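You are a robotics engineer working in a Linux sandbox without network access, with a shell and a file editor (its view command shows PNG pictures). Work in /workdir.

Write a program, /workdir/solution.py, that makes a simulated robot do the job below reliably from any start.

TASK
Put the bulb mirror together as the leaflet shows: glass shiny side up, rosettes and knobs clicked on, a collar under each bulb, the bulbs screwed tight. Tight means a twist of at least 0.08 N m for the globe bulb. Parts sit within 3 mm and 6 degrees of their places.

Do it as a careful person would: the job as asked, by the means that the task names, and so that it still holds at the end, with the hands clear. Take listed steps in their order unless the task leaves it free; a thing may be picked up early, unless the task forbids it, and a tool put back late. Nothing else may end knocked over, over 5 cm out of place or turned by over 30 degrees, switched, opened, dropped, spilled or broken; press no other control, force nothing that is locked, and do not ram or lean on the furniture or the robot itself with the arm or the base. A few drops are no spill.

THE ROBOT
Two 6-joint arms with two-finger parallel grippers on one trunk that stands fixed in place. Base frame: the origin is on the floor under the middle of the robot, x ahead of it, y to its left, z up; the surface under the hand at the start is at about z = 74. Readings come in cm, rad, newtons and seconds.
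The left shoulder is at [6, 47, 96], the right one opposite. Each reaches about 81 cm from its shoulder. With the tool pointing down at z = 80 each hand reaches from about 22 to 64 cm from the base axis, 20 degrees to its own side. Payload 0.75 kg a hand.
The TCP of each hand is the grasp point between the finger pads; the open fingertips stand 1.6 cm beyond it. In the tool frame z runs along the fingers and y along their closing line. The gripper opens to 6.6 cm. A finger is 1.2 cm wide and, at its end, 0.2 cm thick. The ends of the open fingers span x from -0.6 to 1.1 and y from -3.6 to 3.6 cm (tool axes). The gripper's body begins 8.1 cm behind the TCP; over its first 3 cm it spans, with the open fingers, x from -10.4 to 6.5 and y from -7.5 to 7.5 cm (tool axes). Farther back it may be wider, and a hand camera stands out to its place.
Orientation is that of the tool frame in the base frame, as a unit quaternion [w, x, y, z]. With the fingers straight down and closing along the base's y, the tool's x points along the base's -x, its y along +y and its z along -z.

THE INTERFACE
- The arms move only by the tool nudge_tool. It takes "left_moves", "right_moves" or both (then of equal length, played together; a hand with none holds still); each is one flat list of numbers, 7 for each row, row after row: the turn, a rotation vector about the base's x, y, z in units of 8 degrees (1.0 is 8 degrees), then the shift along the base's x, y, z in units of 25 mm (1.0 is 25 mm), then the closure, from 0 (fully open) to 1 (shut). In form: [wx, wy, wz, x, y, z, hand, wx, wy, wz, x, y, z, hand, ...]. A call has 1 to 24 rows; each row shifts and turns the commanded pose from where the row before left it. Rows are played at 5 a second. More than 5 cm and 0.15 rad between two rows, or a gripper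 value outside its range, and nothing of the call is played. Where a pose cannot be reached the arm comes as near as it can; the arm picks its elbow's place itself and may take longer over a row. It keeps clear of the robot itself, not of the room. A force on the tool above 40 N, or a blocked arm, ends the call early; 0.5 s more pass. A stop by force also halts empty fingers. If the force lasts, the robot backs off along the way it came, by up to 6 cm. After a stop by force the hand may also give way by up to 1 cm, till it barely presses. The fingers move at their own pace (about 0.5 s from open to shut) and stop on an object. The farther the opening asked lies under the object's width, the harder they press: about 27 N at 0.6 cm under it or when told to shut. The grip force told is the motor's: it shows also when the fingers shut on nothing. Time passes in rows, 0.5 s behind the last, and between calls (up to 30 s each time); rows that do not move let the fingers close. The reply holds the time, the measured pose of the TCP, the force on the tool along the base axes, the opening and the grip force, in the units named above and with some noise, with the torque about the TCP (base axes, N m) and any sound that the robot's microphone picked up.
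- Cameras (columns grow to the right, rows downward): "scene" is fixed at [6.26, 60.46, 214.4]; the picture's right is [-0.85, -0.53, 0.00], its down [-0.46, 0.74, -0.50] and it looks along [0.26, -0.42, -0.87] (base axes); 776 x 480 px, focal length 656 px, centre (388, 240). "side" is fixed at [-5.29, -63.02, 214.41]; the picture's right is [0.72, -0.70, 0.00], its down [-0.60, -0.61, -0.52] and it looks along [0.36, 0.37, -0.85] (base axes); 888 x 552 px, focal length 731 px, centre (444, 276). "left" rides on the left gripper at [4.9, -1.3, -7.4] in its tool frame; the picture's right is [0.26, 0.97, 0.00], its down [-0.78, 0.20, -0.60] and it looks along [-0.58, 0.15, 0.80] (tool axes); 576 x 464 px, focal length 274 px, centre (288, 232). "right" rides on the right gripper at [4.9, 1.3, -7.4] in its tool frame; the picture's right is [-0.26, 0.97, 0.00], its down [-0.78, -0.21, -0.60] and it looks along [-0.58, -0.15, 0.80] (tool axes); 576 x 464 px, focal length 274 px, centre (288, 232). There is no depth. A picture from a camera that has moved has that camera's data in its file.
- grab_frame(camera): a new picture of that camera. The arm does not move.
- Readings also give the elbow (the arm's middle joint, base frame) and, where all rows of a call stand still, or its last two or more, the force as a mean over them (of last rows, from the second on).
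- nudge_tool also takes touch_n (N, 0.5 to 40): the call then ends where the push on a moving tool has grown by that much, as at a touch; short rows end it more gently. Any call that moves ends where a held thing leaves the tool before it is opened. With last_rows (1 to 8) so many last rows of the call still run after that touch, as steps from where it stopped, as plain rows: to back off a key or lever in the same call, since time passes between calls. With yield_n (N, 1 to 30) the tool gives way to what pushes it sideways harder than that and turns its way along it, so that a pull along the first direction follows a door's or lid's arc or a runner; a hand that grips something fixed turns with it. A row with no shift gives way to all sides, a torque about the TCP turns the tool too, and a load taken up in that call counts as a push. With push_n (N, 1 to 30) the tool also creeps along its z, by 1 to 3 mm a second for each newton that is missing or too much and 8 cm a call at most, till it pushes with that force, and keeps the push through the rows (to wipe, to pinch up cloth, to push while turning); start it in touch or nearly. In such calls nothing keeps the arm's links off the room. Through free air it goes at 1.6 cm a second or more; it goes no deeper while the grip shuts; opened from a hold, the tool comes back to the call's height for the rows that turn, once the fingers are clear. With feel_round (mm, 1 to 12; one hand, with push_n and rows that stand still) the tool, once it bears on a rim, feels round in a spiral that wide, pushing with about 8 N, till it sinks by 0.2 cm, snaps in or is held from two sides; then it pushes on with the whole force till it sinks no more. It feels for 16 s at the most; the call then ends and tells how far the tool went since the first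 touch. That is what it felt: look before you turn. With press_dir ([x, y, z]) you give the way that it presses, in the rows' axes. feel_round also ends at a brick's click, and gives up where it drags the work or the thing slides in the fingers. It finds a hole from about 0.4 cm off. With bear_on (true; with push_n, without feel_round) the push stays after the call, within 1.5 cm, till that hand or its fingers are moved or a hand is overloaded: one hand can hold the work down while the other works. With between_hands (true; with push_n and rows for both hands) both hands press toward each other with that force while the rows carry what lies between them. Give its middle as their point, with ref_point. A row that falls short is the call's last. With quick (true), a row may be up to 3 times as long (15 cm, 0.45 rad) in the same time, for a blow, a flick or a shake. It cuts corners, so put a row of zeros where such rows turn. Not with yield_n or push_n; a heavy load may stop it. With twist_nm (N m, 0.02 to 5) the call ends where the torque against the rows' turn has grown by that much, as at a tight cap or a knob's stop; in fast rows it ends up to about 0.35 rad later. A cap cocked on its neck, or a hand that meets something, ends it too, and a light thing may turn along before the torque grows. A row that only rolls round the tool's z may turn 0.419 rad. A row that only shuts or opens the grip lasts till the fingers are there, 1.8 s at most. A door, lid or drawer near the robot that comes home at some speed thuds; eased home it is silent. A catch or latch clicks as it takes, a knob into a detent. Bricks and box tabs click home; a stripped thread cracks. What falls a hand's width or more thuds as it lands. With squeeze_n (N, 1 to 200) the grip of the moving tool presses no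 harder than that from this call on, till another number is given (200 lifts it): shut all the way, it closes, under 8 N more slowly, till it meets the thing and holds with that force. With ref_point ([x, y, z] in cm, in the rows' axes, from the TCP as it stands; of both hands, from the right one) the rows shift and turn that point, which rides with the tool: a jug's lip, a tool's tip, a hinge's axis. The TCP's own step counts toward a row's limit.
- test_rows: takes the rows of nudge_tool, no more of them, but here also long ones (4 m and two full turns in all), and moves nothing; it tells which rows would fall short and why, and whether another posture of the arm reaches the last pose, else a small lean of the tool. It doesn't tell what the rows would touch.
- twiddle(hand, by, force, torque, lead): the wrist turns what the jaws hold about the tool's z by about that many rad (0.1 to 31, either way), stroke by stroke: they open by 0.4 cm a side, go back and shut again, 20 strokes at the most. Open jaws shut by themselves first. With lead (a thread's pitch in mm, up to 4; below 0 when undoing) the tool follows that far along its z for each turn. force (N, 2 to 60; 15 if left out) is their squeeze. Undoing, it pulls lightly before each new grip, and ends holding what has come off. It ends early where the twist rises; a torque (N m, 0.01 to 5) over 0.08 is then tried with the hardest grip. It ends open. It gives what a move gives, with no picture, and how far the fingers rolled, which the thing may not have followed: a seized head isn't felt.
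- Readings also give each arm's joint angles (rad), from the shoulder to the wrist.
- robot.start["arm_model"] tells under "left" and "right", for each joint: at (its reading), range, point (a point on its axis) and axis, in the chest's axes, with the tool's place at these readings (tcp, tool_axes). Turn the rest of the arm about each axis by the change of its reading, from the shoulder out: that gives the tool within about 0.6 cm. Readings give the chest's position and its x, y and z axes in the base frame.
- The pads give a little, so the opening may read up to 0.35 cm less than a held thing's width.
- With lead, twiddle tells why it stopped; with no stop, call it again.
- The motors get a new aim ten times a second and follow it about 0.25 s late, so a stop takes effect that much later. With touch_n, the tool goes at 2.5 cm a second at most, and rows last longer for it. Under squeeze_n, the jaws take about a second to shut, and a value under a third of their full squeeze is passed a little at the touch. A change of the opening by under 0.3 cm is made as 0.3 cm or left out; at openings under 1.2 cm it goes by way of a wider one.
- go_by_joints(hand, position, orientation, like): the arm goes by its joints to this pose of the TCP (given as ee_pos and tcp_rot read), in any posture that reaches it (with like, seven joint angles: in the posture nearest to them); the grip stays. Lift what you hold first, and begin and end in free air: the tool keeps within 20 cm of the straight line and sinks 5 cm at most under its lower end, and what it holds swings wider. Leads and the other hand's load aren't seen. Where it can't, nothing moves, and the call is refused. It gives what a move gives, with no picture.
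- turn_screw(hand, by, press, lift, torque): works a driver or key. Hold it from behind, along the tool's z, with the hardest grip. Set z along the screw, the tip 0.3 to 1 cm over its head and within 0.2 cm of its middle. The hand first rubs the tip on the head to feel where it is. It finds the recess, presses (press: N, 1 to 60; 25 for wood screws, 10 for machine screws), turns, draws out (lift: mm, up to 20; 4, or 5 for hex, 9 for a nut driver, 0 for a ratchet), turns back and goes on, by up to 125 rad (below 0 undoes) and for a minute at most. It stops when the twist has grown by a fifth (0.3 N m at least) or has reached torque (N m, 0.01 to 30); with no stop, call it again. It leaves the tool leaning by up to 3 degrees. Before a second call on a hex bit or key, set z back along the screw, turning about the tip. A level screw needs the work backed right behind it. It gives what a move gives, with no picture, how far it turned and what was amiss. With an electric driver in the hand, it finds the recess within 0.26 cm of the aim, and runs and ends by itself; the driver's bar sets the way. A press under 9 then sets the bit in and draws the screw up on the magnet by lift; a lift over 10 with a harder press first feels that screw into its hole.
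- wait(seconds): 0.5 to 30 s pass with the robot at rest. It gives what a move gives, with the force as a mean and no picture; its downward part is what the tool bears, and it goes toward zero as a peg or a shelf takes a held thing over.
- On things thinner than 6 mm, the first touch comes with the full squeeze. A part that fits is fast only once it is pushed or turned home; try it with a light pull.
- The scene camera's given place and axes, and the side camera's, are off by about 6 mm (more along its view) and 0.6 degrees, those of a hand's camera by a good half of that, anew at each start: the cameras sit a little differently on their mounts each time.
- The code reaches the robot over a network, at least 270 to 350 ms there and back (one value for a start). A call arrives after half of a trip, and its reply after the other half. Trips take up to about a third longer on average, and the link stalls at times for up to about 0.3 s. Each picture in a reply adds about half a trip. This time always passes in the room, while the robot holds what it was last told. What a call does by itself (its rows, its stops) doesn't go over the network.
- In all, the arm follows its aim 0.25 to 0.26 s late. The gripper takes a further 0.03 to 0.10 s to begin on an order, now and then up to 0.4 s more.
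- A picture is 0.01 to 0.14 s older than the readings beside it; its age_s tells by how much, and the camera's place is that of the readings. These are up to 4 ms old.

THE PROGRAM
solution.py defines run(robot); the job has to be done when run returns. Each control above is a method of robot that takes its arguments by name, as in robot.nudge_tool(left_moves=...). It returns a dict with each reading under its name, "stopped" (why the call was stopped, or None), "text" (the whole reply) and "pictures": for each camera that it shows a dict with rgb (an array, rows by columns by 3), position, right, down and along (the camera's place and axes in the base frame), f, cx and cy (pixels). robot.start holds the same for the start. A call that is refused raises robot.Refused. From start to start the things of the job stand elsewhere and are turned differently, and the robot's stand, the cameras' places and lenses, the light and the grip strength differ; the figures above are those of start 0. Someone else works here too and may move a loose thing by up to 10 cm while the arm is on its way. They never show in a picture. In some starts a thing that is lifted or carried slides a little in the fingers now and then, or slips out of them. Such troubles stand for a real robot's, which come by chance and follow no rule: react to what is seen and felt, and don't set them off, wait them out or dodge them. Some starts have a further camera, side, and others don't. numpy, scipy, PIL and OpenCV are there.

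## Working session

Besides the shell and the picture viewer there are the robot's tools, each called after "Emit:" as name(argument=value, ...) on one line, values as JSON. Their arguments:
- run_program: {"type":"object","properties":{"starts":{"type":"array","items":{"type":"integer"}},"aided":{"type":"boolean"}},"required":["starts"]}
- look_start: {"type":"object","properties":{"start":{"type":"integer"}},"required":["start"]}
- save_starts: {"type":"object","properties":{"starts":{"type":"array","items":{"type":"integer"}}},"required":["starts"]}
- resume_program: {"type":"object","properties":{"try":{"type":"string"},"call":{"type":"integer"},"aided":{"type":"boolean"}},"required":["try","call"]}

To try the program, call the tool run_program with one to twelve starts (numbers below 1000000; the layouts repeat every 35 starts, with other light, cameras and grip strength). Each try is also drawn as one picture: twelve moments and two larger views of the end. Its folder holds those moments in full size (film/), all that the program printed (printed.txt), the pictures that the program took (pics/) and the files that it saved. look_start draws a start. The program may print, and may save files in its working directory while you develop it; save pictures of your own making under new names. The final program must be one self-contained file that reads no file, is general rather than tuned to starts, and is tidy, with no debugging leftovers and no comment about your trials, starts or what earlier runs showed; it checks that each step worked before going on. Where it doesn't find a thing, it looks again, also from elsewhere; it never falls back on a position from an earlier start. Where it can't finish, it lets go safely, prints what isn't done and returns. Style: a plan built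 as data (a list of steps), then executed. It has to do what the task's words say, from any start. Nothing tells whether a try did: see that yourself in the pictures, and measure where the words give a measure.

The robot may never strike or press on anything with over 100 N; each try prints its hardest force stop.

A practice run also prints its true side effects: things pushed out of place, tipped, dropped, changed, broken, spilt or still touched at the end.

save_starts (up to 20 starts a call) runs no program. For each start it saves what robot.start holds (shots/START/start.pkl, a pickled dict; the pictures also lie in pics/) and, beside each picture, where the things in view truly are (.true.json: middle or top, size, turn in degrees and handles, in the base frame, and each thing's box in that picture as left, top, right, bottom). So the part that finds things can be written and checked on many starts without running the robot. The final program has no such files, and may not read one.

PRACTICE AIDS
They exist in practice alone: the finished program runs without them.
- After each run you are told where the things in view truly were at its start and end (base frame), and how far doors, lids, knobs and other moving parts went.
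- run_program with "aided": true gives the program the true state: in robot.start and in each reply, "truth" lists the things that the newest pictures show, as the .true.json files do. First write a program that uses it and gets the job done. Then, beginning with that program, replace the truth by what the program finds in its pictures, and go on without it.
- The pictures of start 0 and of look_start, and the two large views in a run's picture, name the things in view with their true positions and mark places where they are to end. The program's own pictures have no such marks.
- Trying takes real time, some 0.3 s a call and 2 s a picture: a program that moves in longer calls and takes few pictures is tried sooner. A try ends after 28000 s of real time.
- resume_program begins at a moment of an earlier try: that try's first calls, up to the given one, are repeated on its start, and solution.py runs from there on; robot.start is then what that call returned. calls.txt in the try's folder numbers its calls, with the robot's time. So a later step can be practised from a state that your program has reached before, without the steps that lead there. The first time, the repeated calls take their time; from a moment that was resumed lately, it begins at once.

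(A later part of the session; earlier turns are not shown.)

```bash
cd /workdir/dev; cat src/c_vision2.py src/e_table.py
```

```text
# ---------------------------------------------------------------- finding parts

def roundness(views, kind, centres):
    """How much the pictures look like a part of this kind at each of these centres, from 0 to 1."""
    angles = np.linspace(0, 2 * np.pi, 12, endpoint=False)
    total, weight = np.zeros(len(centres)), np.full(len(centres), .4)
    for view in views:
        pixels, depth = view.project(centres)
        seen = view.usable(pixels) & (depth > 5) & (depth < 45)
        if not seen.any():
            continue
        offset = (pixels[seen] - view.centre) / view.f
        slant = np.sqrt(1 + (offset ** 2).sum(1))[:, None, None]
        around = np.column_stack([np.cos(angles), np.sin(angles)])[None]
        spokes = (around + offset[:, None] * (around * offset[:, None]).sum(2, keepdims=True) / (1 + slant)) \
            * (kind.ball * view.f / depth[seen])[:, None, None]
        inner, outer = (pixels[seen, None] + spokes * share for share in (.72, 1.3))
        usable = view.usable(inner) & view.usable(outer)
        fall = view.sample(view.shades[kind.shade], inner) - view.sample(view.shades[kind.shade], outer)
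        total[seen] += (np.clip(fall / 70, -.5, 1) * usable).mean(1)
        weight[seen] += usable.mean(1)
    return total / weight


def near_rim(view, part):
    """The stretch of a part's top rim that runs across it in the picture: places, pixels and normals."""
    points = part.pose(part.kind.rim)
    pixels = view.project(points)[0]
    along = np.roll(pixels, -1, 0) - np.roll(pixels, 1, 0)
    normals = np.column_stack([along[:, 1], -along[:, 0]]) / (np.linalg.norm(along, axis=1, keepdims=True) + 1e-6)
    feet = part.pose(part.kind.rim * (1, 1, 0))
    facing = ((feet - part.pose.p) * (view.pose.p - feet)).sum(1) > 0
    keep = facing & (abs(((view.project(feet)[0] - pixels) * normals).sum(1)) > 2.5) & view.usable(pixels)
    return points[keep], pixels[keep], normals[keep]


def part_edges(view, part, slide, reach):
    """Points on a part's outline and rim, their normals, how far off their edges lie, and how strong those are."""
    span = max(1.5, reach * view.f / view.project(part.centre)[1])
    points, pixels, normals = outline(view, view.pose, part.solids)
    if not len(points):
        return points, normals, *np.zeros((3, 0))
    pixels = pixels + normals * slide[2]
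    image = view.shades["white"] if part.kind.shade == "white" else view.rich
    offsets, strength = find_edges(view, image, pixels + slide[:2], normals, span, cap=90)
    if reach < .2:
        offsets += find_edges(view, view.colour, pixels + slide[:2] + normals * offsets[:, None], normals, 1)[0]
    found = [(points, normals, np.ones(len(points)), offsets, strength)]
    if reach < .4 and len(part.kind.rim):
        points, pixels, normals = near_rim(view, part)
        if len(points):
            found.append((points, normals, np.zeros(len(points)),
                          *find_edges(view, view.colour, pixels + slide[:2], normals, span)))
    return [np.concatenate(column) for column in zip(*found)]


def fit_part(views, guess, shift=.6, tilt=.3, reaches=(.55, .3, .2, .12, .08), spread=None, wobble=.1, swell=.4):
    """Fits a part to the pictures, each of which may be off by about wobble. Reaches are in cm."""
    views = [view for view in views if in_sight(view, guess.centre)]
    start = Pose(guess.centre, guess.pose.R)
    scales = [view.f / view.project(guess.centre)[1] for view in views]
    covariance = np.diag(np.array([shift] * 3 + [tilt] * 3 + [x for s in scales for x in (wobble * s, wobble * s, swell)]) ** 2)
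    if spread is not None:
        covariance[:6, :6] = spread

    def part_after(step):
        pose = start.moved(step[:6])
        return part_at(guess.kind, pose.p, pose.R[:, 2])

    def edges(step, reach):
        part, found = part_after(step), [(np.zeros((0, len(step))), np.zeros(0), np.zeros(0))]
        for i, view in enumerate(views):
            points, normals, outer, offsets, strength = part_edges(view, part, step[6 + 3 * i:9 + 3 * i], reach)
            rates, own = pixel_rates(view, view.pose, points, normals), np.zeros((len(points), 3 * len(views)))
            own[:, 3 * i:3 * i + 3] = np.column_stack([normals, outer])
            found.append((np.hstack([rates, np.cross(points - part.centre, rates), own]), offsets, strength))
        return [np.concatenate(column) for column in zip(*found)]

    fit = fit_pose(edges, covariance, reaches, contrast=18, pixels_per_reach=np.mean(scales or [1]))
    part = part_after(fit.step)
    part.match = fit.share * min(1, fit.count / 25) * min(1, filling(views, part) / .6)
    return part


def in_sight(view, point):
    pixel, depth = view.project(point)
    return 3 < depth < 50 and np.all(pixel > 0) and np.all(pixel < (view.width, view.height))


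def filling(views, part):
    """The share of the part's inside that has its shade in the pictures."""
    points, values = part.pose(ring(.8 * part.kind.radius, part.kind.middle[2] * (1 if part.kind in (BULB, GLOBE) else 1.7))), []
    for view in views:
        pixels = view.project(points)[0]
        values += list(view.sample(view.shades[part.kind.shade], pixels)[view.usable(pixels)])
    return float(np.mean(ramp(np.array(values), 60, 130))) if values else 0.0


def bulb_axes(views, centre):
    """The likeliest axes of a bulb whose globe lies here."""
    if centre[2] > 79:
        return [UP]
    tilts = [t for t in np.arange(55, 116, 10) * DEG if centre[2] - GLOBE_Z * np.cos(t) > TABLE_Z - .3]
    azimuths = np.arange(0, 360, 8) * DEG
    axes = np.array([[level(a) * np.sin(t) + UP * np.cos(t) for a in azimuths] for t in tilts or [np.pi / 2]])
    necks = centre - axes[:, :, None] * np.array([2.6, 3.0, 3.4, 4.0, 4.6])[:, None]
    score = np.zeros(axes.shape[:2])
    for view in (view for view in views if in_sight(view, centre)):
        rays = necks - view.pose.p
        beside = np.cross(rays, axes[:, :, None])
        beside *= np.array([2.2, 1.9, 1.6, 1.3, 1.3])[:, None] / np.linalg.norm(beside, axis=-1, keepdims=True)
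        clear = np.linalg.norm(np.cross(rays, centre - view.pose.p), axis=-1) / np.linalg.norm(rays, axis=-1) > GLOBE_R
        middle, *sides = (view.project(points.reshape(-1, 5, 3))[0] for points in (necks, necks + beside, necks - beside))
        shade = view.shades["white"]
        inside = view.sample(shade, middle)
        fall = np.minimum(inside - sum(view.sample(shade, side) for side in sides) / 2 - 20, inside - (140, 140, 130, 105, 95))
        score += (np.clip(fall / 50, -1, 1) * view.usable(middle) * clear.reshape(-1, 5)).sum(1).reshape(score.shape)
    best = score.max(0)
    peaks = [i for i in np.argsort(-best) if best[i] >= best[np.arange(i - 3, i + 4) % len(best)].max()]
    return [axes[score[:, i].argmax(), i] for i in peaks[:3] if best[i] >= best.max() - 3]


def settle_on(views, kind, centre):
    """The best fit of a part near this centre."""
    if kind is not BULB:
        return fit_part(views, part_at(kind, centre), tilt=.02 if kind is STAND else .25)
    globe = fit_part(views, part_at(GLOBE, centre), shift=1.0, tilt=.01, reaches=(.6, .3))
    return max((fit_part(views, part_at(kind, globe.centre, axis), shift=.3, tilt=.02 if axis is UP else .2)
                for axis in bulb_axes(views, globe.centre)), key=lambda part: part.match)


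def find_parts(views, kind, low, high, floors=(MAT_Z - .15,), most=8):
    """The parts of a kind that the pictures show between two corners on the table, best match first."""
    cell = .4
    xs, ys = np.arange(low[0], high[0], cell), np.arange(low[1], high[1], cell)
    heights = [floor + (GLOBE_R if kind is BULB else kind.middle[2]) for floor in floors]
    peaks = []
    for z in heights + ([MAT_Z + GLOBE_Z] if kind is BULB else []):
        grid = np.stack([*np.meshgrid(xs, ys, indexing="ij"), np.full((len(xs), len(ys)), z)], -1)
        votes = np.vstack([roundness(views, kind, rows.reshape(-1, 3)).reshape(rows.shape[:2])
                           for rows in np.array_split(grid, len(xs) // 60 + 1)]).astype(np.float32)
        tops = (votes >= cv2.dilate(votes, np.ones((7, 7)))) & (votes > .22)
        peaks += zip(votes[tops], grid[tops])
    parts = []
    for _, centre in sorted(peaks, key=lambda peak: -peak[0])[:2 * most + 2]:
        if all(norm(centre - part.centre) > kind.radius for part in parts if part.match > .6):
            parts.append(settle_on(views, kind, centre))
    return distinct([part for part in parts if part.match > .3])


def distinct(parts):
    """Of parts that would overlap, keeps the one that matches best."""
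    kept = []
    for part in sorted(parts, key=lambda part: -part.match):
        if all(norm(part.centre - other.centre) > .7 * (part.kind.radius + other.kind.radius) for other in kept):
            kept.append(part)
    return kept


def glass_edges(view, pose):
    """Points along the edges of the glass that face the camera, with their pixels and normals; pose is at its middle."""
    along = np.arange(-GLASS_HALF + .6, GLASS_HALF - .5, .45)
    camera, points, ways = pose.inverse()(view.pose.p), [], []
    for quarter, face in itertools.product(range(4), (1, -1)):
        out, way = level(quarter * np.pi / 2), level((quarter + 1) * np.pi / 2)
        if camera @ out > GLASS_HALF + 2 or camera[2] * face > 0:
            points.append(out * GLASS_HALF + UP * face * GLASS_THICK / 2 + way * along[:, None])
            ways.append(np.tile(way, (len(along), 1)))
    points, ways = pose(np.vstack(points)), np.vstack(ways) @ pose.R.T
    (pixels, depth), ahead = view.project(points), view.project(points + .1 * ways)[0]
    normals = (ahead - pixels)[:, ::-1] * (1, -1) / (np.linalg.norm(ahead - pixels, axis=1, keepdims=True) + 1e-9)
    keep = view.usable(pixels) & (depth > 5)
    return points[keep], pixels[keep], normals[keep]


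def fit_glass(views, guesses, spread, reaches=(6, 4, 2.5, 1.5, 1.5)):
    """The pose of the glass's middle that best fits the pictures, and the share of its edges found there."""
    def fitted(guess):
        def edges(step, reach):
            pose, found = guess.moved(step), [(np.zeros((0, 6)), np.zeros(0), np.zeros(0))]
            for view in views:
                points, pixels, normals = glass_edges(view, pose)
                if len(points):
                    rates = pixel_rates(view, view.pose, points, normals)
                    found.append((np.hstack([rates, np.cross(points - pose.p, rates)]),
                                  *find_edges(view, view.colour, pixels, normals, reach)))
            return [np.concatenate(column) for column in zip(*found)]
        fit = fit_pose(edges, np.diag(np.array(spread) ** 2), reaches, contrast=14)
        return guess.moved(fit.step), fit.share * min(1, fit.count / 80)
    return max(map(fitted, guesses), key=lambda result: result[1])


def find_glass(views, low, high, z):
    """Poses at which a level glass with its top at this height would best fit the edges in the pictures."""
    cell = .2
    xs, ys = np.arange(low[0], high[0], cell), np.arange(low[1], high[1], cell)
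    total, weight = np.zeros((2, len(xs), len(ys)), np.float32), np.full((len(xs), len(ys)), .7, np.float32)
    for view in views:
        top, seen = view.from_above(view.colour, z, xs, ys)
        for axis in (0, 1):
            total[axis] += np.clip(np.linalg.norm(np.gradient(top, axis=axis), axis=2) / 15, 0, 1) * seen
        weight += seen
    slopes = [cv2.GaussianBlur(part / weight, (0, 0), .8) for part in total]
    grid = np.stack(np.meshgrid(*[np.arange(-13.6, 13.7, cell)] * 2, indexing="ij"), -1)
    found = []
    for turn in np.arange(-45, 45, 1.5) * DEG:
        local = abs(grid @ rot_z(turn)[:2, :2])
        sides = [(np.exp(-((local[..., i] - GLASS_HALF) / .25) ** 2) * (local[..., 1 - i] < GLASS_HALF)).astype(np.float32) for i in (0, 1)]
        scores = sum(cv2.matchTemplate(slope, side, cv2.TM_CCORR) for slope, side in zip(slopes, sides))
        i, j = np.unravel_index(scores.argmax(), scores.shape)
        found.append((scores[i, j], Pose((xs[i] + 13.6, ys[j] + 13.6, z - GLASS_THICK / 2), rot_z(turn))))
    return [pose for _, pose in sorted(found, key=lambda entry: -entry[0])[:3]]


# ---------------------------------------------------------------- the table and what is on it

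CELL = .25
XS, YS = np.arange(10, 100, CELL), np.arange(-85, 85, CELL)
GRID = np.stack([*np.meshgrid(XS, YS, indexing="ij"), np.zeros((len(XS), len(YS)))], -1)
GAPS = np.array([0, .25, .5, .75, 1.0, 1.5, 2.25], np.float32)
TRUNK_X, BIN_Z, LEAFLET_Z = 16.5, 83.0, 103.0
GLASS_BOX = box(*[(-GLASS_HALF, GLASS_HALF)] * 2, (-GLASS_THICK / 2, GLASS_THICK / 2))
GLASS_HOME = Pose((GLASS_U, 0, SEAT_Z + GLASS_THICK / 2))
FRAME_SOLIDS = [box(*[(-half, half) for half in PLATE_HALF], (TABLE_Z, PLATE_Z)), *SOCKET_SOLIDS, *sum(SEAT_SOLIDS, []),
                *(ring(.35, 79.6, at) for at in PINS), *(ring(.35, 78.3, at) for at in SHAFTS)]


def cells(points):
    return (points[..., :2] - (XS[0], YS[0])) / CELL


def stamp(heights, solid):
    """Raises a map of heights to the top of a convex solid."""
    at = cells(solid)[:, ::-1]
    low, high = np.maximum(np.floor(at.min(0)), 0).astype(int), np.maximum(at.max(0) + 2, 0).astype(int)
    patch = heights[low[1]:high[1], low[0]:high[0]]
    if patch.size:
        canvas, levels = np.zeros(patch.shape, np.float32), np.round(solid[:, 2] / .2)
        for layer in np.unique(levels):
            hull = cv2.convexHull((at[levels >= layer] - low).astype(np.float32))
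            cv2.fillConvexPoly(canvas, (hull * 8).round().astype(np.int32), float(solid[levels == layer, 2].max()), shift=3)
        np.maximum(patch, canvas, out=patch)


class Ground:
    """A map of heights that tells how much room there is round points."""

    def __init__(self, floor, solids):
        self.heights = floor.copy()
        for solid in solids:
            stamp(self.heights, solid)
        self.layers = np.stack([cv2.dilate(self.heights, disc(gap / CELL)) for gap in GAPS], -1)

    def around(self, points):
        """The greatest height within each of the gaps of these points."""
        at = np.clip(cells(points).round().astype(int), 0, np.array(self.heights.shape) - 1)
        return self.layers[at[..., 0], at[..., 1]]

    def room(self, points, weight=1.0):
        """The gap to the nearest thing, with gaps below the points multiplied by weight."""
        return np.minimum(GAPS, (points[..., 2:] - self.around(points)) * weight).max(-1)


def votes(views, shade, limit, z, blur):
    """For each cell, the share of the pictures in which it has a shade, and the number that show it."""
    total, weight = np.zeros((2, len(XS), len(YS)), np.float32)
    for view in views:
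        top, seen = view.from_above(view.shades[shade], z, XS, YS)
        total, weight = total + (top > limit) * seen, weight + seen
    total, weight = (cv2.GaussianBlur(image, (0, 0), blur / CELL) for image in (total, weight))
    return total / (weight + .02), weight


def find_mat(grey):
    """The corners of a mat, from a map that is 1 where the table is covered and -1 where it is bare."""
    reach, best = np.arange(-20, 20.1, CELL), (-np.inf, None)
    grid = np.stack(np.meshgrid(reach, reach, indexing="ij"), -1)
    for turn in np.arange(-20, 20.5) * DEG:
        pattern = ramp((abs(grid @ rot_z(turn)[:2, :2]) - MAT_HALF).max(-1), CELL / 2, -CELL / 2)
        scores = cv2.matchTemplate(grey.astype(np.float32), pattern.astype(np.float32), cv2.TM_CCORR)
        i, j = np.unravel_index(scores.argmax(), scores.shape)
        best = max(best, (scores[i, j], Pose((XS[i] - reach[0], YS[j] - reach[0], 0), rot_z(turn))), key=lambda entry: entry[0])
    return best[1](box(*[(-half, half) for half in MAT_HALF], (MAT_Z,)))


def map_floor(views, frame, covers):
    """The heights of what stays put: the table, the mats, the bins, the leaflet and the robot's trunk."""
    views = [view.without(covers) for view in views]
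    floor = np.full(GRID.shape[:2], TABLE_Z, np.float32)
    u, v = np.moveaxis(frame.inverse()(GRID)[..., :2], -1, 0)
    share, count = votes(views, "wood", 80, MAT_Z, .2)
    grey = (1 - 2 * share) * np.minimum(count, 1) * (abs(u) < 22)
    for side in (1, -1):
        stamp(floor, find_mat(np.where((side * v > PLATE_HALF[1]) & (side * v < 50), grey, -.2)))
    share, count = votes(views, "wood", 80, TABLE_Z + 1, .2)
    taken = (share < .25) & (count > 1.5) & (floor < MAT_Z - .1) & (u < 34) & (abs(v) < 64) \
        & ((u > 17.5) | (abs(v) > 45) & (u > -6))
    count, labels = cv2.connectedComponents(cv2.morphologyEx(taken.astype(np.uint8), cv2.MORPH_OPEN, disc(3)))
    for patch in (labels == label for label in range(1, count)):
        inside = cv2.dilate(patch.astype(np.uint8), disc(2))
        if patch.sum() * CELL ** 2 < 40:
            continue
        if abs(v[patch]).min() < 10:
            behind = u - np.polyval(np.polyfit(*front_edge(u[patch], v[patch]), 1), v)
            top = np.maximum.accumulate(inside, 0) * np.clip(TABLE_Z + 4 * (behind + 1), TABLE_Z, LEAFLET_Z)
        else:
            outward = slice(None, None, 1 if v[patch].mean() > 0 else -1)
            top = np.maximum.accumulate(inside[:, outward], 1)[:, outward] * BIN_Z
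        floor = np.maximum(floor, top).astype(np.float32)
    floor[XS < TRUNK_X] = 110
    return floor


def front_edge(u, v):
    """Places across a patch, and where it begins at each."""
    strips = np.linspace(-11, 11, 9)
    return strips, [u[abs(v - strip) < 2].min(initial=40) for strip in strips]


class Table:
    """What is known of the things: those lying about in the base frame, those on the mirror by their slots."""

    def __init__(self, eyes):
        self.eyes = eyes
        self.floor = None
        self.loose = []
        self.placed = {}
        self.glass = self.rack = None

    def mounted(self):
        """The parts on the mirror."""
        return [Part(slot.kind, Pose(self.eyes.frame((*slot.at, z)))) for slot, z in self.placed.items()]

    def solids(self, without=None):
        """Everything but the frame itself, less a part and whatever is at its place."""
        parts = [part for part in self.loose + self.mounted()
                 if without is None or part.kind is not without.kind or norm(part.centre - without.centre) > 1.5]
        glass = [] if self.glass is None else [self.glass(GLASS_BOX)]
        return [solid for part in parts for solid in part.solids] + glass

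    def at_rest(self, part):
        """A part that is seen nearly upright, set square onto what it stands on."""
        if angle_between(part.axis, UP) > 7 * DEG:
            return part
        heights = self.floor.copy()
        for solid in [self.eyes.frame(FRAME_SOLIDS[0])] + ([] if self.glass is None else [self.glass(GLASS_BOX)]):
            stamp(heights, solid)
        at = np.clip(cells(part.pose(ring(.3, 0, count=8))).round().astype(int), 0, np.array(heights.shape) - 1)
        floor = heights[at[:, 0], at[:, 1]].max()
        return Part(part.kind, Pose((*part.centre[:2], floor if abs(floor - part.pose.p[2]) < .7 else part.pose.p[2])), part.match)

    def assume_floor(self):
        """Until the table has been mapped, takes everything on it to be as high as it could be."""
        u, v = np.moveaxis(self.eyes.frame.inverse()(GRID)[..., :2], -1, 0)
        tall = (GRID[..., 0] < TRUNK_X) | (u > 19) & (abs(v) < 24)
        self.floor = np.where(tall, LEAFLET_Z, BIN_Z).astype(np.float32)

    def landmarks(self, view, held):
        """The picture less what covers the frame's white marks, and those marks and their holes in the frame's axes."""
        frame = self.eyes.frame
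        collars = [part for part in self.mounted() if part.kind is COLLAR]
        solids, holes, tops = sum(SEAT_SOLIDS, []), [], []
        for socket, hole, collar, bulb in zip(SOCKET_SOLIDS, SOCKET_HOLES, COLLAR_SLOTS, BULB_SLOTS):
            if self.placed.get(bulb) == TIGHT_Z:
                solids = solids + Part(BULB, Pose((*bulb.at, TIGHT_Z))).solids[:2]
            elif bulb not in self.placed:
                solids = solids + [ring(SOCKET_R, SOCKET_Z, bulb.at) if collar in self.placed else socket]
                holes.append(hole)
                tops.append(frame(ring(SOCKET_R, SOCKET_Z, bulb.at)))
        covers = [part for part in self.loose + self.mounted() + held
                  if part.kind is not COLLAR or all(norm(part.centre - other.centre) > .1 for other in collars)]
        covers = [solid for part in covers for solid in part.solids
                  if part.kind is not BULB or abs(part.pose.p[2] - TIGHT_Z) > 1e-6]
        masked = view.without(covers + ([] if self.glass is None else [self.glass(GLASS_BOX)]), 4)
        masked.hidden |= view.mask([part.solids[0] for part in collars], 3) & ~view.mask(tops, 2)
        return masked, solids, holes

    def ground(self, without=None):
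        rails = [] if self.rack is None else [self.rack(rail) for rail in RACK_RAILS]
        return Ground(self.floor, [self.eyes.frame(solid) for solid in FRAME_SOLIDS] + rails + self.solids(without))
```

```bash
cd /workdir/dev; cat src/f_routes.py src/g_hands.py
```

```text
# ---------------------------------------------------------------- grips and routes

SPINS = np.arange(-180, 180, 10) * DEG
TIP = np.array([.35, 0, 1.6])
GLOBE_PAD = np.array([.22, 0, .15])
FINGER_SECTIONS = np.array([(1.6, -.14, .83, .2), (-2.5, -1.6, 1.7, 2.0), (-4, -2.2, 3.0, 3.0), (-7.3, -2.6, 3.2, 3.3)])[::-1]
HAND_BODY = np.vstack([box((-2.2, 2.2), np.linspace(-7.5, 7.5, 9), (-7.3, -10)),
                       box((4.3, 6.6), (-2.4, 0, 2.4), (-6.6, -8.7, -11)),
                       box(np.linspace(-11.5, -3, 5), (-2.3, 2.3), (-9.5, -14)),
                       box((-3.2, 3.2), (-3.2, 3.2), (-12, -15, -18, -21, -24))])
HOP_COST = 3.0


def finger_points(width):
    """Points over both fingers in the tool's frame."""
    points = []
    for z in (1.6, .8, 0, -1.2, -2.5, -4, -5.6, -7.3):
        back, front, thick = (np.interp(z, FINGER_SECTIONS[:, 0], column) for column in FINGER_SECTIONS.T[1:])
        points.append(box((back, (back + front) / 2, front), width / 2 + np.array([0, thick]), (z,)))
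    points = np.vstack(points)
    return np.vstack([points, points * (1, -1, 1)])


def crowding(poses, ground, width):
    """How near the hand comes to things at each of these poses; infinite where it would press on them."""
    fingers = finger_points(width)
    gaps = ground.room(poses(fingers), np.where(fingers[:, 2:] > .5, 4, 1.5)).min(-1) / .75
    body = ground.room(poses(HAND_BODY)).min(-1) / 2
    return np.where((body > .3) & (gaps > -1.2), 6 * ramp(gaps, 1, -1.2) ** 2 * 2.2 ** 2 + 5 * ramp(body, 1, .3) ** 2, np.inf)


def efforts(arm, poses, ground, width):
    """What it costs an arm to work at each of these poses, coming from above."""
    costs = np.full(poses.p.shape[:-1], np.inf)
    possible = (poses.R[..., 2, 2] < .15) & (np.linalg.norm(poses.p - arm.shoulder, axis=-1) < arm.upper + arm.fore + arm.hand)
    costs[possible] = np.maximum(arm.strain(poses[possible]), arm.strain(poses[possible].shifted(UP * 4.5)))
    possible = np.isfinite(costs)
    costs[possible] += crowding(poses[possible], ground, width)
    return costs


def spun(grips):
    """Each pose of the tool in a part's frame, at all spins about the part's axis."""
    return Pose(np.zeros((len(SPINS), 3)), rot_z(SPINS)) @ Pose(grips.p[..., None, :], grips.R[..., None, :, :])


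@dataclass(eq=False)
class Grip:
    """The tool's pose in a part's frame, the width that it holds, the opening that it comes with,
    and what it costs for merely moving the part and for setting it into its slot."""
    pose: Pose
    width: float
    opening: float
    moving: float
    setting: float


def side_grip(kind, lean, spare):
    """A grip on a part's upright side, leaning about the closing line."""
    tip = kind.tip_z + .5 * abs(np.sin(lean))
    depth = max(0, kind.grip_z - tip) / np.cos(lean)
    pose = pose_with(TIP - (0, 0, depth), UP * max(tip, kind.grip_z), tool_axes(0, lean))
    cost = (lean / (45 * DEG)) ** 2
    return Grip(pose, 2 * kind.radius, 2 * kind.radius + spare, cost + 2.4 - 2 * spare, 2 * cost + 2.4 - 2 * spare)


def globe_grip(lean, twist=0.0, tight=False):
    """A grip on a bulb's globe; twist tips the closing line. A tight one needs less room and less reach."""
    pose = pose_with(GLOBE_PAD + (.08, 0, .6) if tight else GLOBE_PAD, BULB.middle, rot_x(twist) @ tool_axes(0, lean))
    cost = (twist / (20 * DEG)) ** 2 + (lean / (120 * DEG)) ** 2 + 1.5 * tight
    unseen, flat = ramp(lean, 24 * DEG, 0), ramp(abs(lean), 50 * DEG, 90 * DEG)
    return Grip(pose, 2 * GLOBE_R, 2 * GLOBE_R + (.7 if tight else 1.2), cost, 2 * cost + 2.5 * unseen + 2 * flat ** 2)


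def thread_grip(lean):
    """A grip on the thread of a lying bulb, good only for moving it."""
    return Grip(pose_with(TIP - (0, 0, .3), UP * 1.45, tool_axes(0, lean)), 1.24, 2.6, 3.5, np.inf)


@cache
def grips_of(kind):
    if kind is not BULB:
        return [side_grip(kind, lean * DEG, spare) for spare in (1.2, .7) for lean in range(-35, 51, 5)]
    return [globe_grip(lean * DEG, twist * DEG, tight) for tight in (False, True)
            for lean in range(-120, 121, 8) for twist in (0, 10, -10, 20, -20)] \
        + [thread_grip(side * lean * DEG) for side in (1, -1) for lean in range(72, 125, 6)]


@dataclass(eq=False)
class Site:
    """Where a part lies or may be put, and the slot, if it is one."""
    pose: Pose
    slot: Slot = None


@dataclass
class Hop:
    arm: Arm
    part: Part
    grip: Grip
    spin: float
    site: Site
    goal: Slot
    cost: float


def stopovers(table, ground, kind):
    """Free places where a part can be left for the other hand, or for another grip."""
    frame = table.eyes.frame
    if kind is not BULB:
        spots = frame([(-11.8, v, PLATE_Z) for v in np.arange(-15, 15.1, 2.5)])
        rims = ground.around(spots[:, None] + np.vstack([ring(r, 0) for r in (0, 1, kind.radius)]))[..., 3]
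        return [Site(Pose(spot)) for spot, rim in zip(spots, rims) if rim.max() < PLATE_Z + .1]
    sites = [Site(slot.pose(frame), slot) for slot in BULB_SLOTS if slot not in table.placed]
    uneven = (abs(ground.heights - MAT_Z) > .1) | (abs(frame.inverse()(GRID)[..., 1] + 31) > 12)
    room = cv2.distanceTransform((~uneven).astype(np.uint8), cv2.DIST_L2, 5) * CELL
    middle = GRID[np.unravel_index(room.argmax(), room.shape)]
    for azimuth in np.arange(0, 360, 30) * DEG:
        axis = level(azimuth) * np.sin(LYING_TILT) + UP * np.cos(LYING_TILT)
        sites.append(Site(part_at(BULB, middle + level(azimuth) * 1.2 + UP * (MAT_Z + GLOBE_R), axis).pose))
    return sites


def plan_hop(table, arms, parts, slot):
    """The first hop of the easiest route that brings one of these parts to a slot, or None if there is no route."""
    kind, ground = slot.kind, table.ground()
    grips = grips_of(kind)
    moving, setting = [grip.moving for grip in grips], [grip.setting for grip in grips]
    groups = [(opening, spun(stacked([grip.pose for grip in group])))
              for opening, group in itertools.groupby(grips, key=lambda grip: grip.opening)]

    def costs_at(site, ground):
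        return [np.vstack([efforts(arm, site.pose @ poses, ground, opening) for opening, poses in groups]) for arm in arms]

    goal = Site(slot.pose(table.eyes.frame), slot)
    sites = [goal] + [site for site in stopovers(table, ground, kind) if site.slot is not slot]
    taking = np.array([costs_at(site, ground) for site in sites]).min(-1)
    leaving = taking + np.array([moving if site.slot is None else setting for site in sites])[:, None]
    between = (taking[:, None] + leaving[None]).min((2, 3)) + HOP_COST
    to_go = np.where(np.arange(len(sites)) == 0, 0, np.inf)
    for _ in range(2):
        to_go = np.minimum(to_go, (between + to_go).min(1))
    hops = []
    for part in parts:
        picking = np.array(costs_at(Site(part.pose), table.ground(without=part)))
        totals = picking.min(-1) + leaving + to_go[:, None, None]
        totals[[norm(site.pose.p - part.pose.p) < 1 and angle_between(site.pose.R[:, 2], part.axis) < .4 for site in sites]] = np.inf
        site, arm, grip = np.unravel_index(totals.argmin(), totals.shape)
        hops.append(Hop(arms[arm], part, grips[grip], SPINS[picking[arm, grip].argmin()], sites[site], slot, totals.min()))
    return min((hop for hop in hops if np.isfinite(hop.cost)), key=lambda hop: hop.cost, default=None)


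def plan_strokes(table, arms, slot):
    """The arm, the grip and the range of spins with which a bulb is best screwed in."""
    bulb = Part(BULB, slot.pose(table.eyes.frame))
    ground, best = table.ground(without=bulb), (np.inf, None)
    grips = [globe_grip(lean * DEG) for lean in range(15, 71, 5)]
    poses = spun(stacked([grip.pose for grip in grips]))
    for arm in arms:
        costs = np.maximum(*(efforts(arm, bulb.pose.shifted(UP * down) @ poses, ground, grips[0].opening)
                             for down in (0, TIGHT_Z - slot.home)))
        for steps in range(3, 11):
            worst = np.max([np.roll(costs, -k, 1) for k in range(steps + 1)], axis=0) + 30 / steps
            grip, first = np.unravel_index(worst.argmin(), worst.shape)
            if worst.min() < best[0]:
                best = (worst.min(), (arm, grips[grip], SPINS[first] + np.arange(steps + 1) * (SPINS[1] - SPINS[0])))
    return best[1]


def plan_way(arm, goal, ground, load=()):
    """Joint angles along the lowest way to a posture that keeps the hand, and points that it carries, clear."""
    points = np.vstack([finger_points(arm.width), HAND_BODY, *load])

    def rising(q, height):
        pose = arm.true_pose(q)
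        ends = [pose.shifted(UP * min(height, 3)), pose.shifted(UP * height - pose.R[:, 2] * max(height - 3, 0) / 2)]
        first = arm.line(pose, ends[0], q)
        second = first and arm.line(*ends, first[-1])
        return second and [q] + first + second

    heights = (0, 3, 6, 9, 13, 18)
    rises = [{height: rising(q, height) for height in heights} for q in (arm.joints, goal)]
    best = (-np.inf, None)
    for up, down in sorted(itertools.product(heights, heights), key=lambda pair: sum(pair) + max(pair) / 4):
        if rises[0][up] and rises[1][down]:
            path = rises[0][up][:-1] + blend(rises[0][up][-1], rises[1][down][-1]) + rises[1][down][-2::-1]
            poses = stacked([arm.true_pose(q) for q in path])
            room = ground.room(poses(points)).min(1)
            wanted = np.min([room[end] + .35 * np.linalg.norm(poses.p - poses.p[end], axis=1) - .55 for end in (0, -1)], axis=0)
            spare = (room - np.minimum(wanted, 2.2)).min()
            if spare >= 0:
                return path
            best = max(best, (spare, path), key=lambda entry: entry[0])
    if best[0] < -1.2:
        raise Trouble(f"the {arm.name} arm finds no clear way")
    return best[1]


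def plan_look(arm, ground, target, distance, azimuth, lean=0.0, roll=0.0):
    """A posture from which the hand's camera sees a point, turned about as asked."""
    azimuths, leans = np.meshgrid(azimuth + np.arange(-40, 41, 10) * DEG, lean + np.arange(-20, 51, 5) * DEG)
    R = tool_axes(azimuths, leans, roll)
    sight = np.array([4.9, -1.3 * arm.side, -7.4]) + distance * unit((-.42, .13 * arm.side, .9))
    poses = Pose(target - R @ sight, R)
    costs = efforts(arm, poses, ground, OPENING) + ((azimuths - azimuth) / .4) ** 2 + ((leans - lean) / .3) ** 2
    costs[ground.room(poses(finger_points(OPENING))).min(-1) < 2] = np.inf
    return arm.solve(poses[np.unravel_index(costs.argmin(), costs.shape)]) if np.isfinite(costs.min()) else None


# ---------------------------------------------------------------- moving about and looking

PARK = np.array([25, 55, 105])
CALIBRATION_LOOKS = [(-10, 2, 102, 0, 0, 0), (-10, 4, 92, 0, -10, 0), (-10, 10, 92, -50, 10, 0),
                     (-6, 16, 90, -70, 20, 0), (8, 12, 90, -30, 10, -90), (-12, -2, 88, -30, 15, 80)]
LEFT_LOOKS = [(-9, 32, 24, -10, 0, 0), (-9, 30, 22, -70, 0, 0), (5, 32, 32, 0, 0, 0), (5, 30, 28, -60, 0, 0),
              (-10, 38, 26, 40, 0, 0)]
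RIGHT_LOOKS = [(-8, -33, 26, 0, 0, 0), (-8, -31, 24, 60, 0, 0), (6, -44, 28, -35, 0, 0), (6, -33, 28, 45, 0, 0),
               (20, -36, 28, -10, 5, 0), (20, -33, 28, 30, 10, 0), (16, -36, 26, 15, 30, 130), (10, -42, 27, 0, 20, -120)]
FRAME_LOOKS = [(-5, 6, 28, -20, 0, 0), (4, 8, 26, -70, 5, 0), (-5, -6, 28, 20, 0, 0), (4, -8, 26, 70, 5, 0)]
RIM_LOOKS = [(-17, 20, 26, -60, 0, 0), (-5, 50, 30, 20, 0, 0), (20, 32, 30, -10, 10, 0),
             (-17, -20, 26, 60, 0, 0), (-8, -52, 30, -30, 0, 0), (26, -40, 28, 0, 20, 0)]


class Hands:
    """Both arms, with what they know of the table."""

    def __init__(self, robot):
        self.robot = robot
        self.arms = self.left, self.right = Arm(robot, "left"), Arm(robot, "right")
        self.eyes = Eyes(robot, {arm.name: arm for arm in self.arms})
        self.table = Table(self.eyes)

    def travel(self, arm, q, speed=24.0):
        if q is None:
            raise Trouble(f"the {arm.name} arm cannot get there")
        if arm.astray and arm.pose.p[2] > 84:
            arm.jump(arm.joints)
        load = arm.load.solids if arm.load else []
        arm.follow(plan_way(arm, q, self.table.ground(), load)[1:], speed)

    def park(self, arm):
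        place = PARK * (1, arm.side, 1)
        if norm(arm.pose.p - place) > 5:
            self.travel(arm, arm.solve(Pose(place, tool_axes(0))), 30.0)

    def go(self, arm, q):
        """Takes one arm through free air to a posture, with the other one out of the way."""
        self.park(self.left if arm is self.right else self.right)
        self.travel(arm, q)

    def look(self, arm):
        return self.eyes.look(arm, lambda view: self.table.landmarks(view, [arm.load.seen_from(view.tool)] if arm.load else []))

    def look_round(self, looks):
        """Pictures of places (u, v) of the frame's axes, each from a distance, an azimuth, a lean and a roll."""
        views = []
        for u, v, distance, *angles in looks:
            arm = self.left if v > 0 else self.right
            q = plan_look(arm, self.table.ground(), self.eyes.frame((u, v, 75.5)), distance, *np.array(angles) * DEG)
            if q is not None:
                self.go(arm, q)
                views.append(self.look(arm))
        return views

    def calibrate_cameras(self):
        for arm in self.arms:
            for azimuth in (0, 25, -20):
                arm.jump(arm.solve(Pose((48, 56 * arm.side, 108), tool_axes(azimuth * DEG * arm.side, 55 * DEG))))
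                views = []
                for width in (3.4, OPENING):
                    arm.grip(width)
                    views.append((self.eyes.grab(arm.name), arm.width))
                if self.eyes.calibrate_mount(arm, views):
                    break

    def calibrate_arms(self):
        """Finds the frame, then learns each arm's errors from pictures of it."""
        for place in find_frame(self.eyes.grab("scene")):
            self.eyes.state[:3] = place
            if self.look_from(self.left, *CALIBRATION_LOOKS[0]).registered:
                break
        for arm in self.arms:
            views = [self.look_from(arm, *look) for look in CALIBRATION_LOOKS[arm is self.left:]]
            arm.jump(arm.solve(Pose(PARK * (1, arm.side, 1), tool_axes(0))))
            if sum(view.registered for view in views) < 3:
                raise Trouble(f"the {arm.name} hand does not see the frame")
        self.table.assume_floor()

    def look_from(self, arm, u, v, z, azimuth, lean, roll):
        """A picture with the tool at a place over the frame, or as near to it as the arm comes with ease."""
        place = self.eyes.frame((u, v * arm.side, z))
        R = tool_axes(azimuth * DEG * arm.side, lean * DEG, -roll * DEG * arm.side)
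        inward = unit((arm.shoulder - place) * (1, 1, 0))
        postures = (arm.solve(Pose(place + inward * back, R)) for back in range(40))
        arm.jump(next(q for q in postures if q is not None and q[2] > .6))
        return self.look(arm)

    def map_table(self):
        """Finds the glass and the loose parts, and maps what stays put."""
        left, right = self.look_round(LEFT_LOOKS), self.look_round(RIGHT_LOOKS)
        frame, table = self.eyes.frame, self.table
        self.spot_glass(left)
        found = self.spot(left, (ROSETTE, WHITE_KNOB, ORANGE_KNOB), 1) + self.spot(right, (COLLAR, BULB, STAND), -1)
        covers = [solid for part in found for solid in part.solids] + table.solids()
        table.floor = map_floor(left + right, frame, covers + [frame(solid) for solid in FRAME_SOLIDS])
        table.loose = [table.at_rest(part) for part in found]

    def spot_glass(self, views):
        middle = self.eyes.frame.p[:2]
        guesses = find_glass(views, middle + (-22, 10), middle + (34, 58), GLASS_RACK_Z + GLASS_THICK)
        pose, share = fit_glass(views, guesses, (.4, .4, .15, .003, .003, .03))
        self.table.glass = pose if share > .5 else None
        self.table.rack = self.table.glass and Pose(pose.p * (1, 1, 0), pose.R)

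    def spot(self, views, kinds, side):
        """The loose parts of these kinds in pictures of one side of the table (1 or -1), or of all of it (0)."""
        frame = self.eyes.frame
        covers = [solid for part in self.table.mounted() for solid in part.solids]
        views = [view.without(covers + [frame(solid) for solid in SOCKET_SOLIDS + sum(SEAT_SOLIDS, [])], 1) for view in views]
        low, high = frame.p[:2] + (-24, 17 if side > 0 else -62), frame.p[:2] + (35, -17 if side < 0 else 58)
        floors = (MAT_Z - .15,) if side else (MAT_Z - .15, PLATE_Z, WALL_Z)
        parts = [part for kind in kinds for part in find_parts(views, kind, low, high, floors)]
        return distinct([part for part in parts if part.match > .55 and part.kind is not STAND]) \
            + [part for part in parts if part.kind is STAND]

    def search(self, kind, wanted):
        """Looks again for the parts of a kind, ever more widely, till so many are found."""
        table, views = self.table, []
        side = -1 if kind in (COLLAR, BULB) else 1
        near, far = (LEFT_LOOKS, RIGHT_LOOKS)[::side]
        for looks, region in ((near, side), (FRAME_LOOKS, 0), (RIM_LOOKS + far, 0)):
            views += self.look_round(looks)
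            others = [part for part in table.loose if part.kind is not kind]
            found = [part for part in distinct(self.spot(views, [kind], region) + [part for part in others if part.kind is not STAND])
                     if part.kind is kind]
            table.loose = others + [table.at_rest(part) for part in found]
            if len(found) >= wanted:
                break
```

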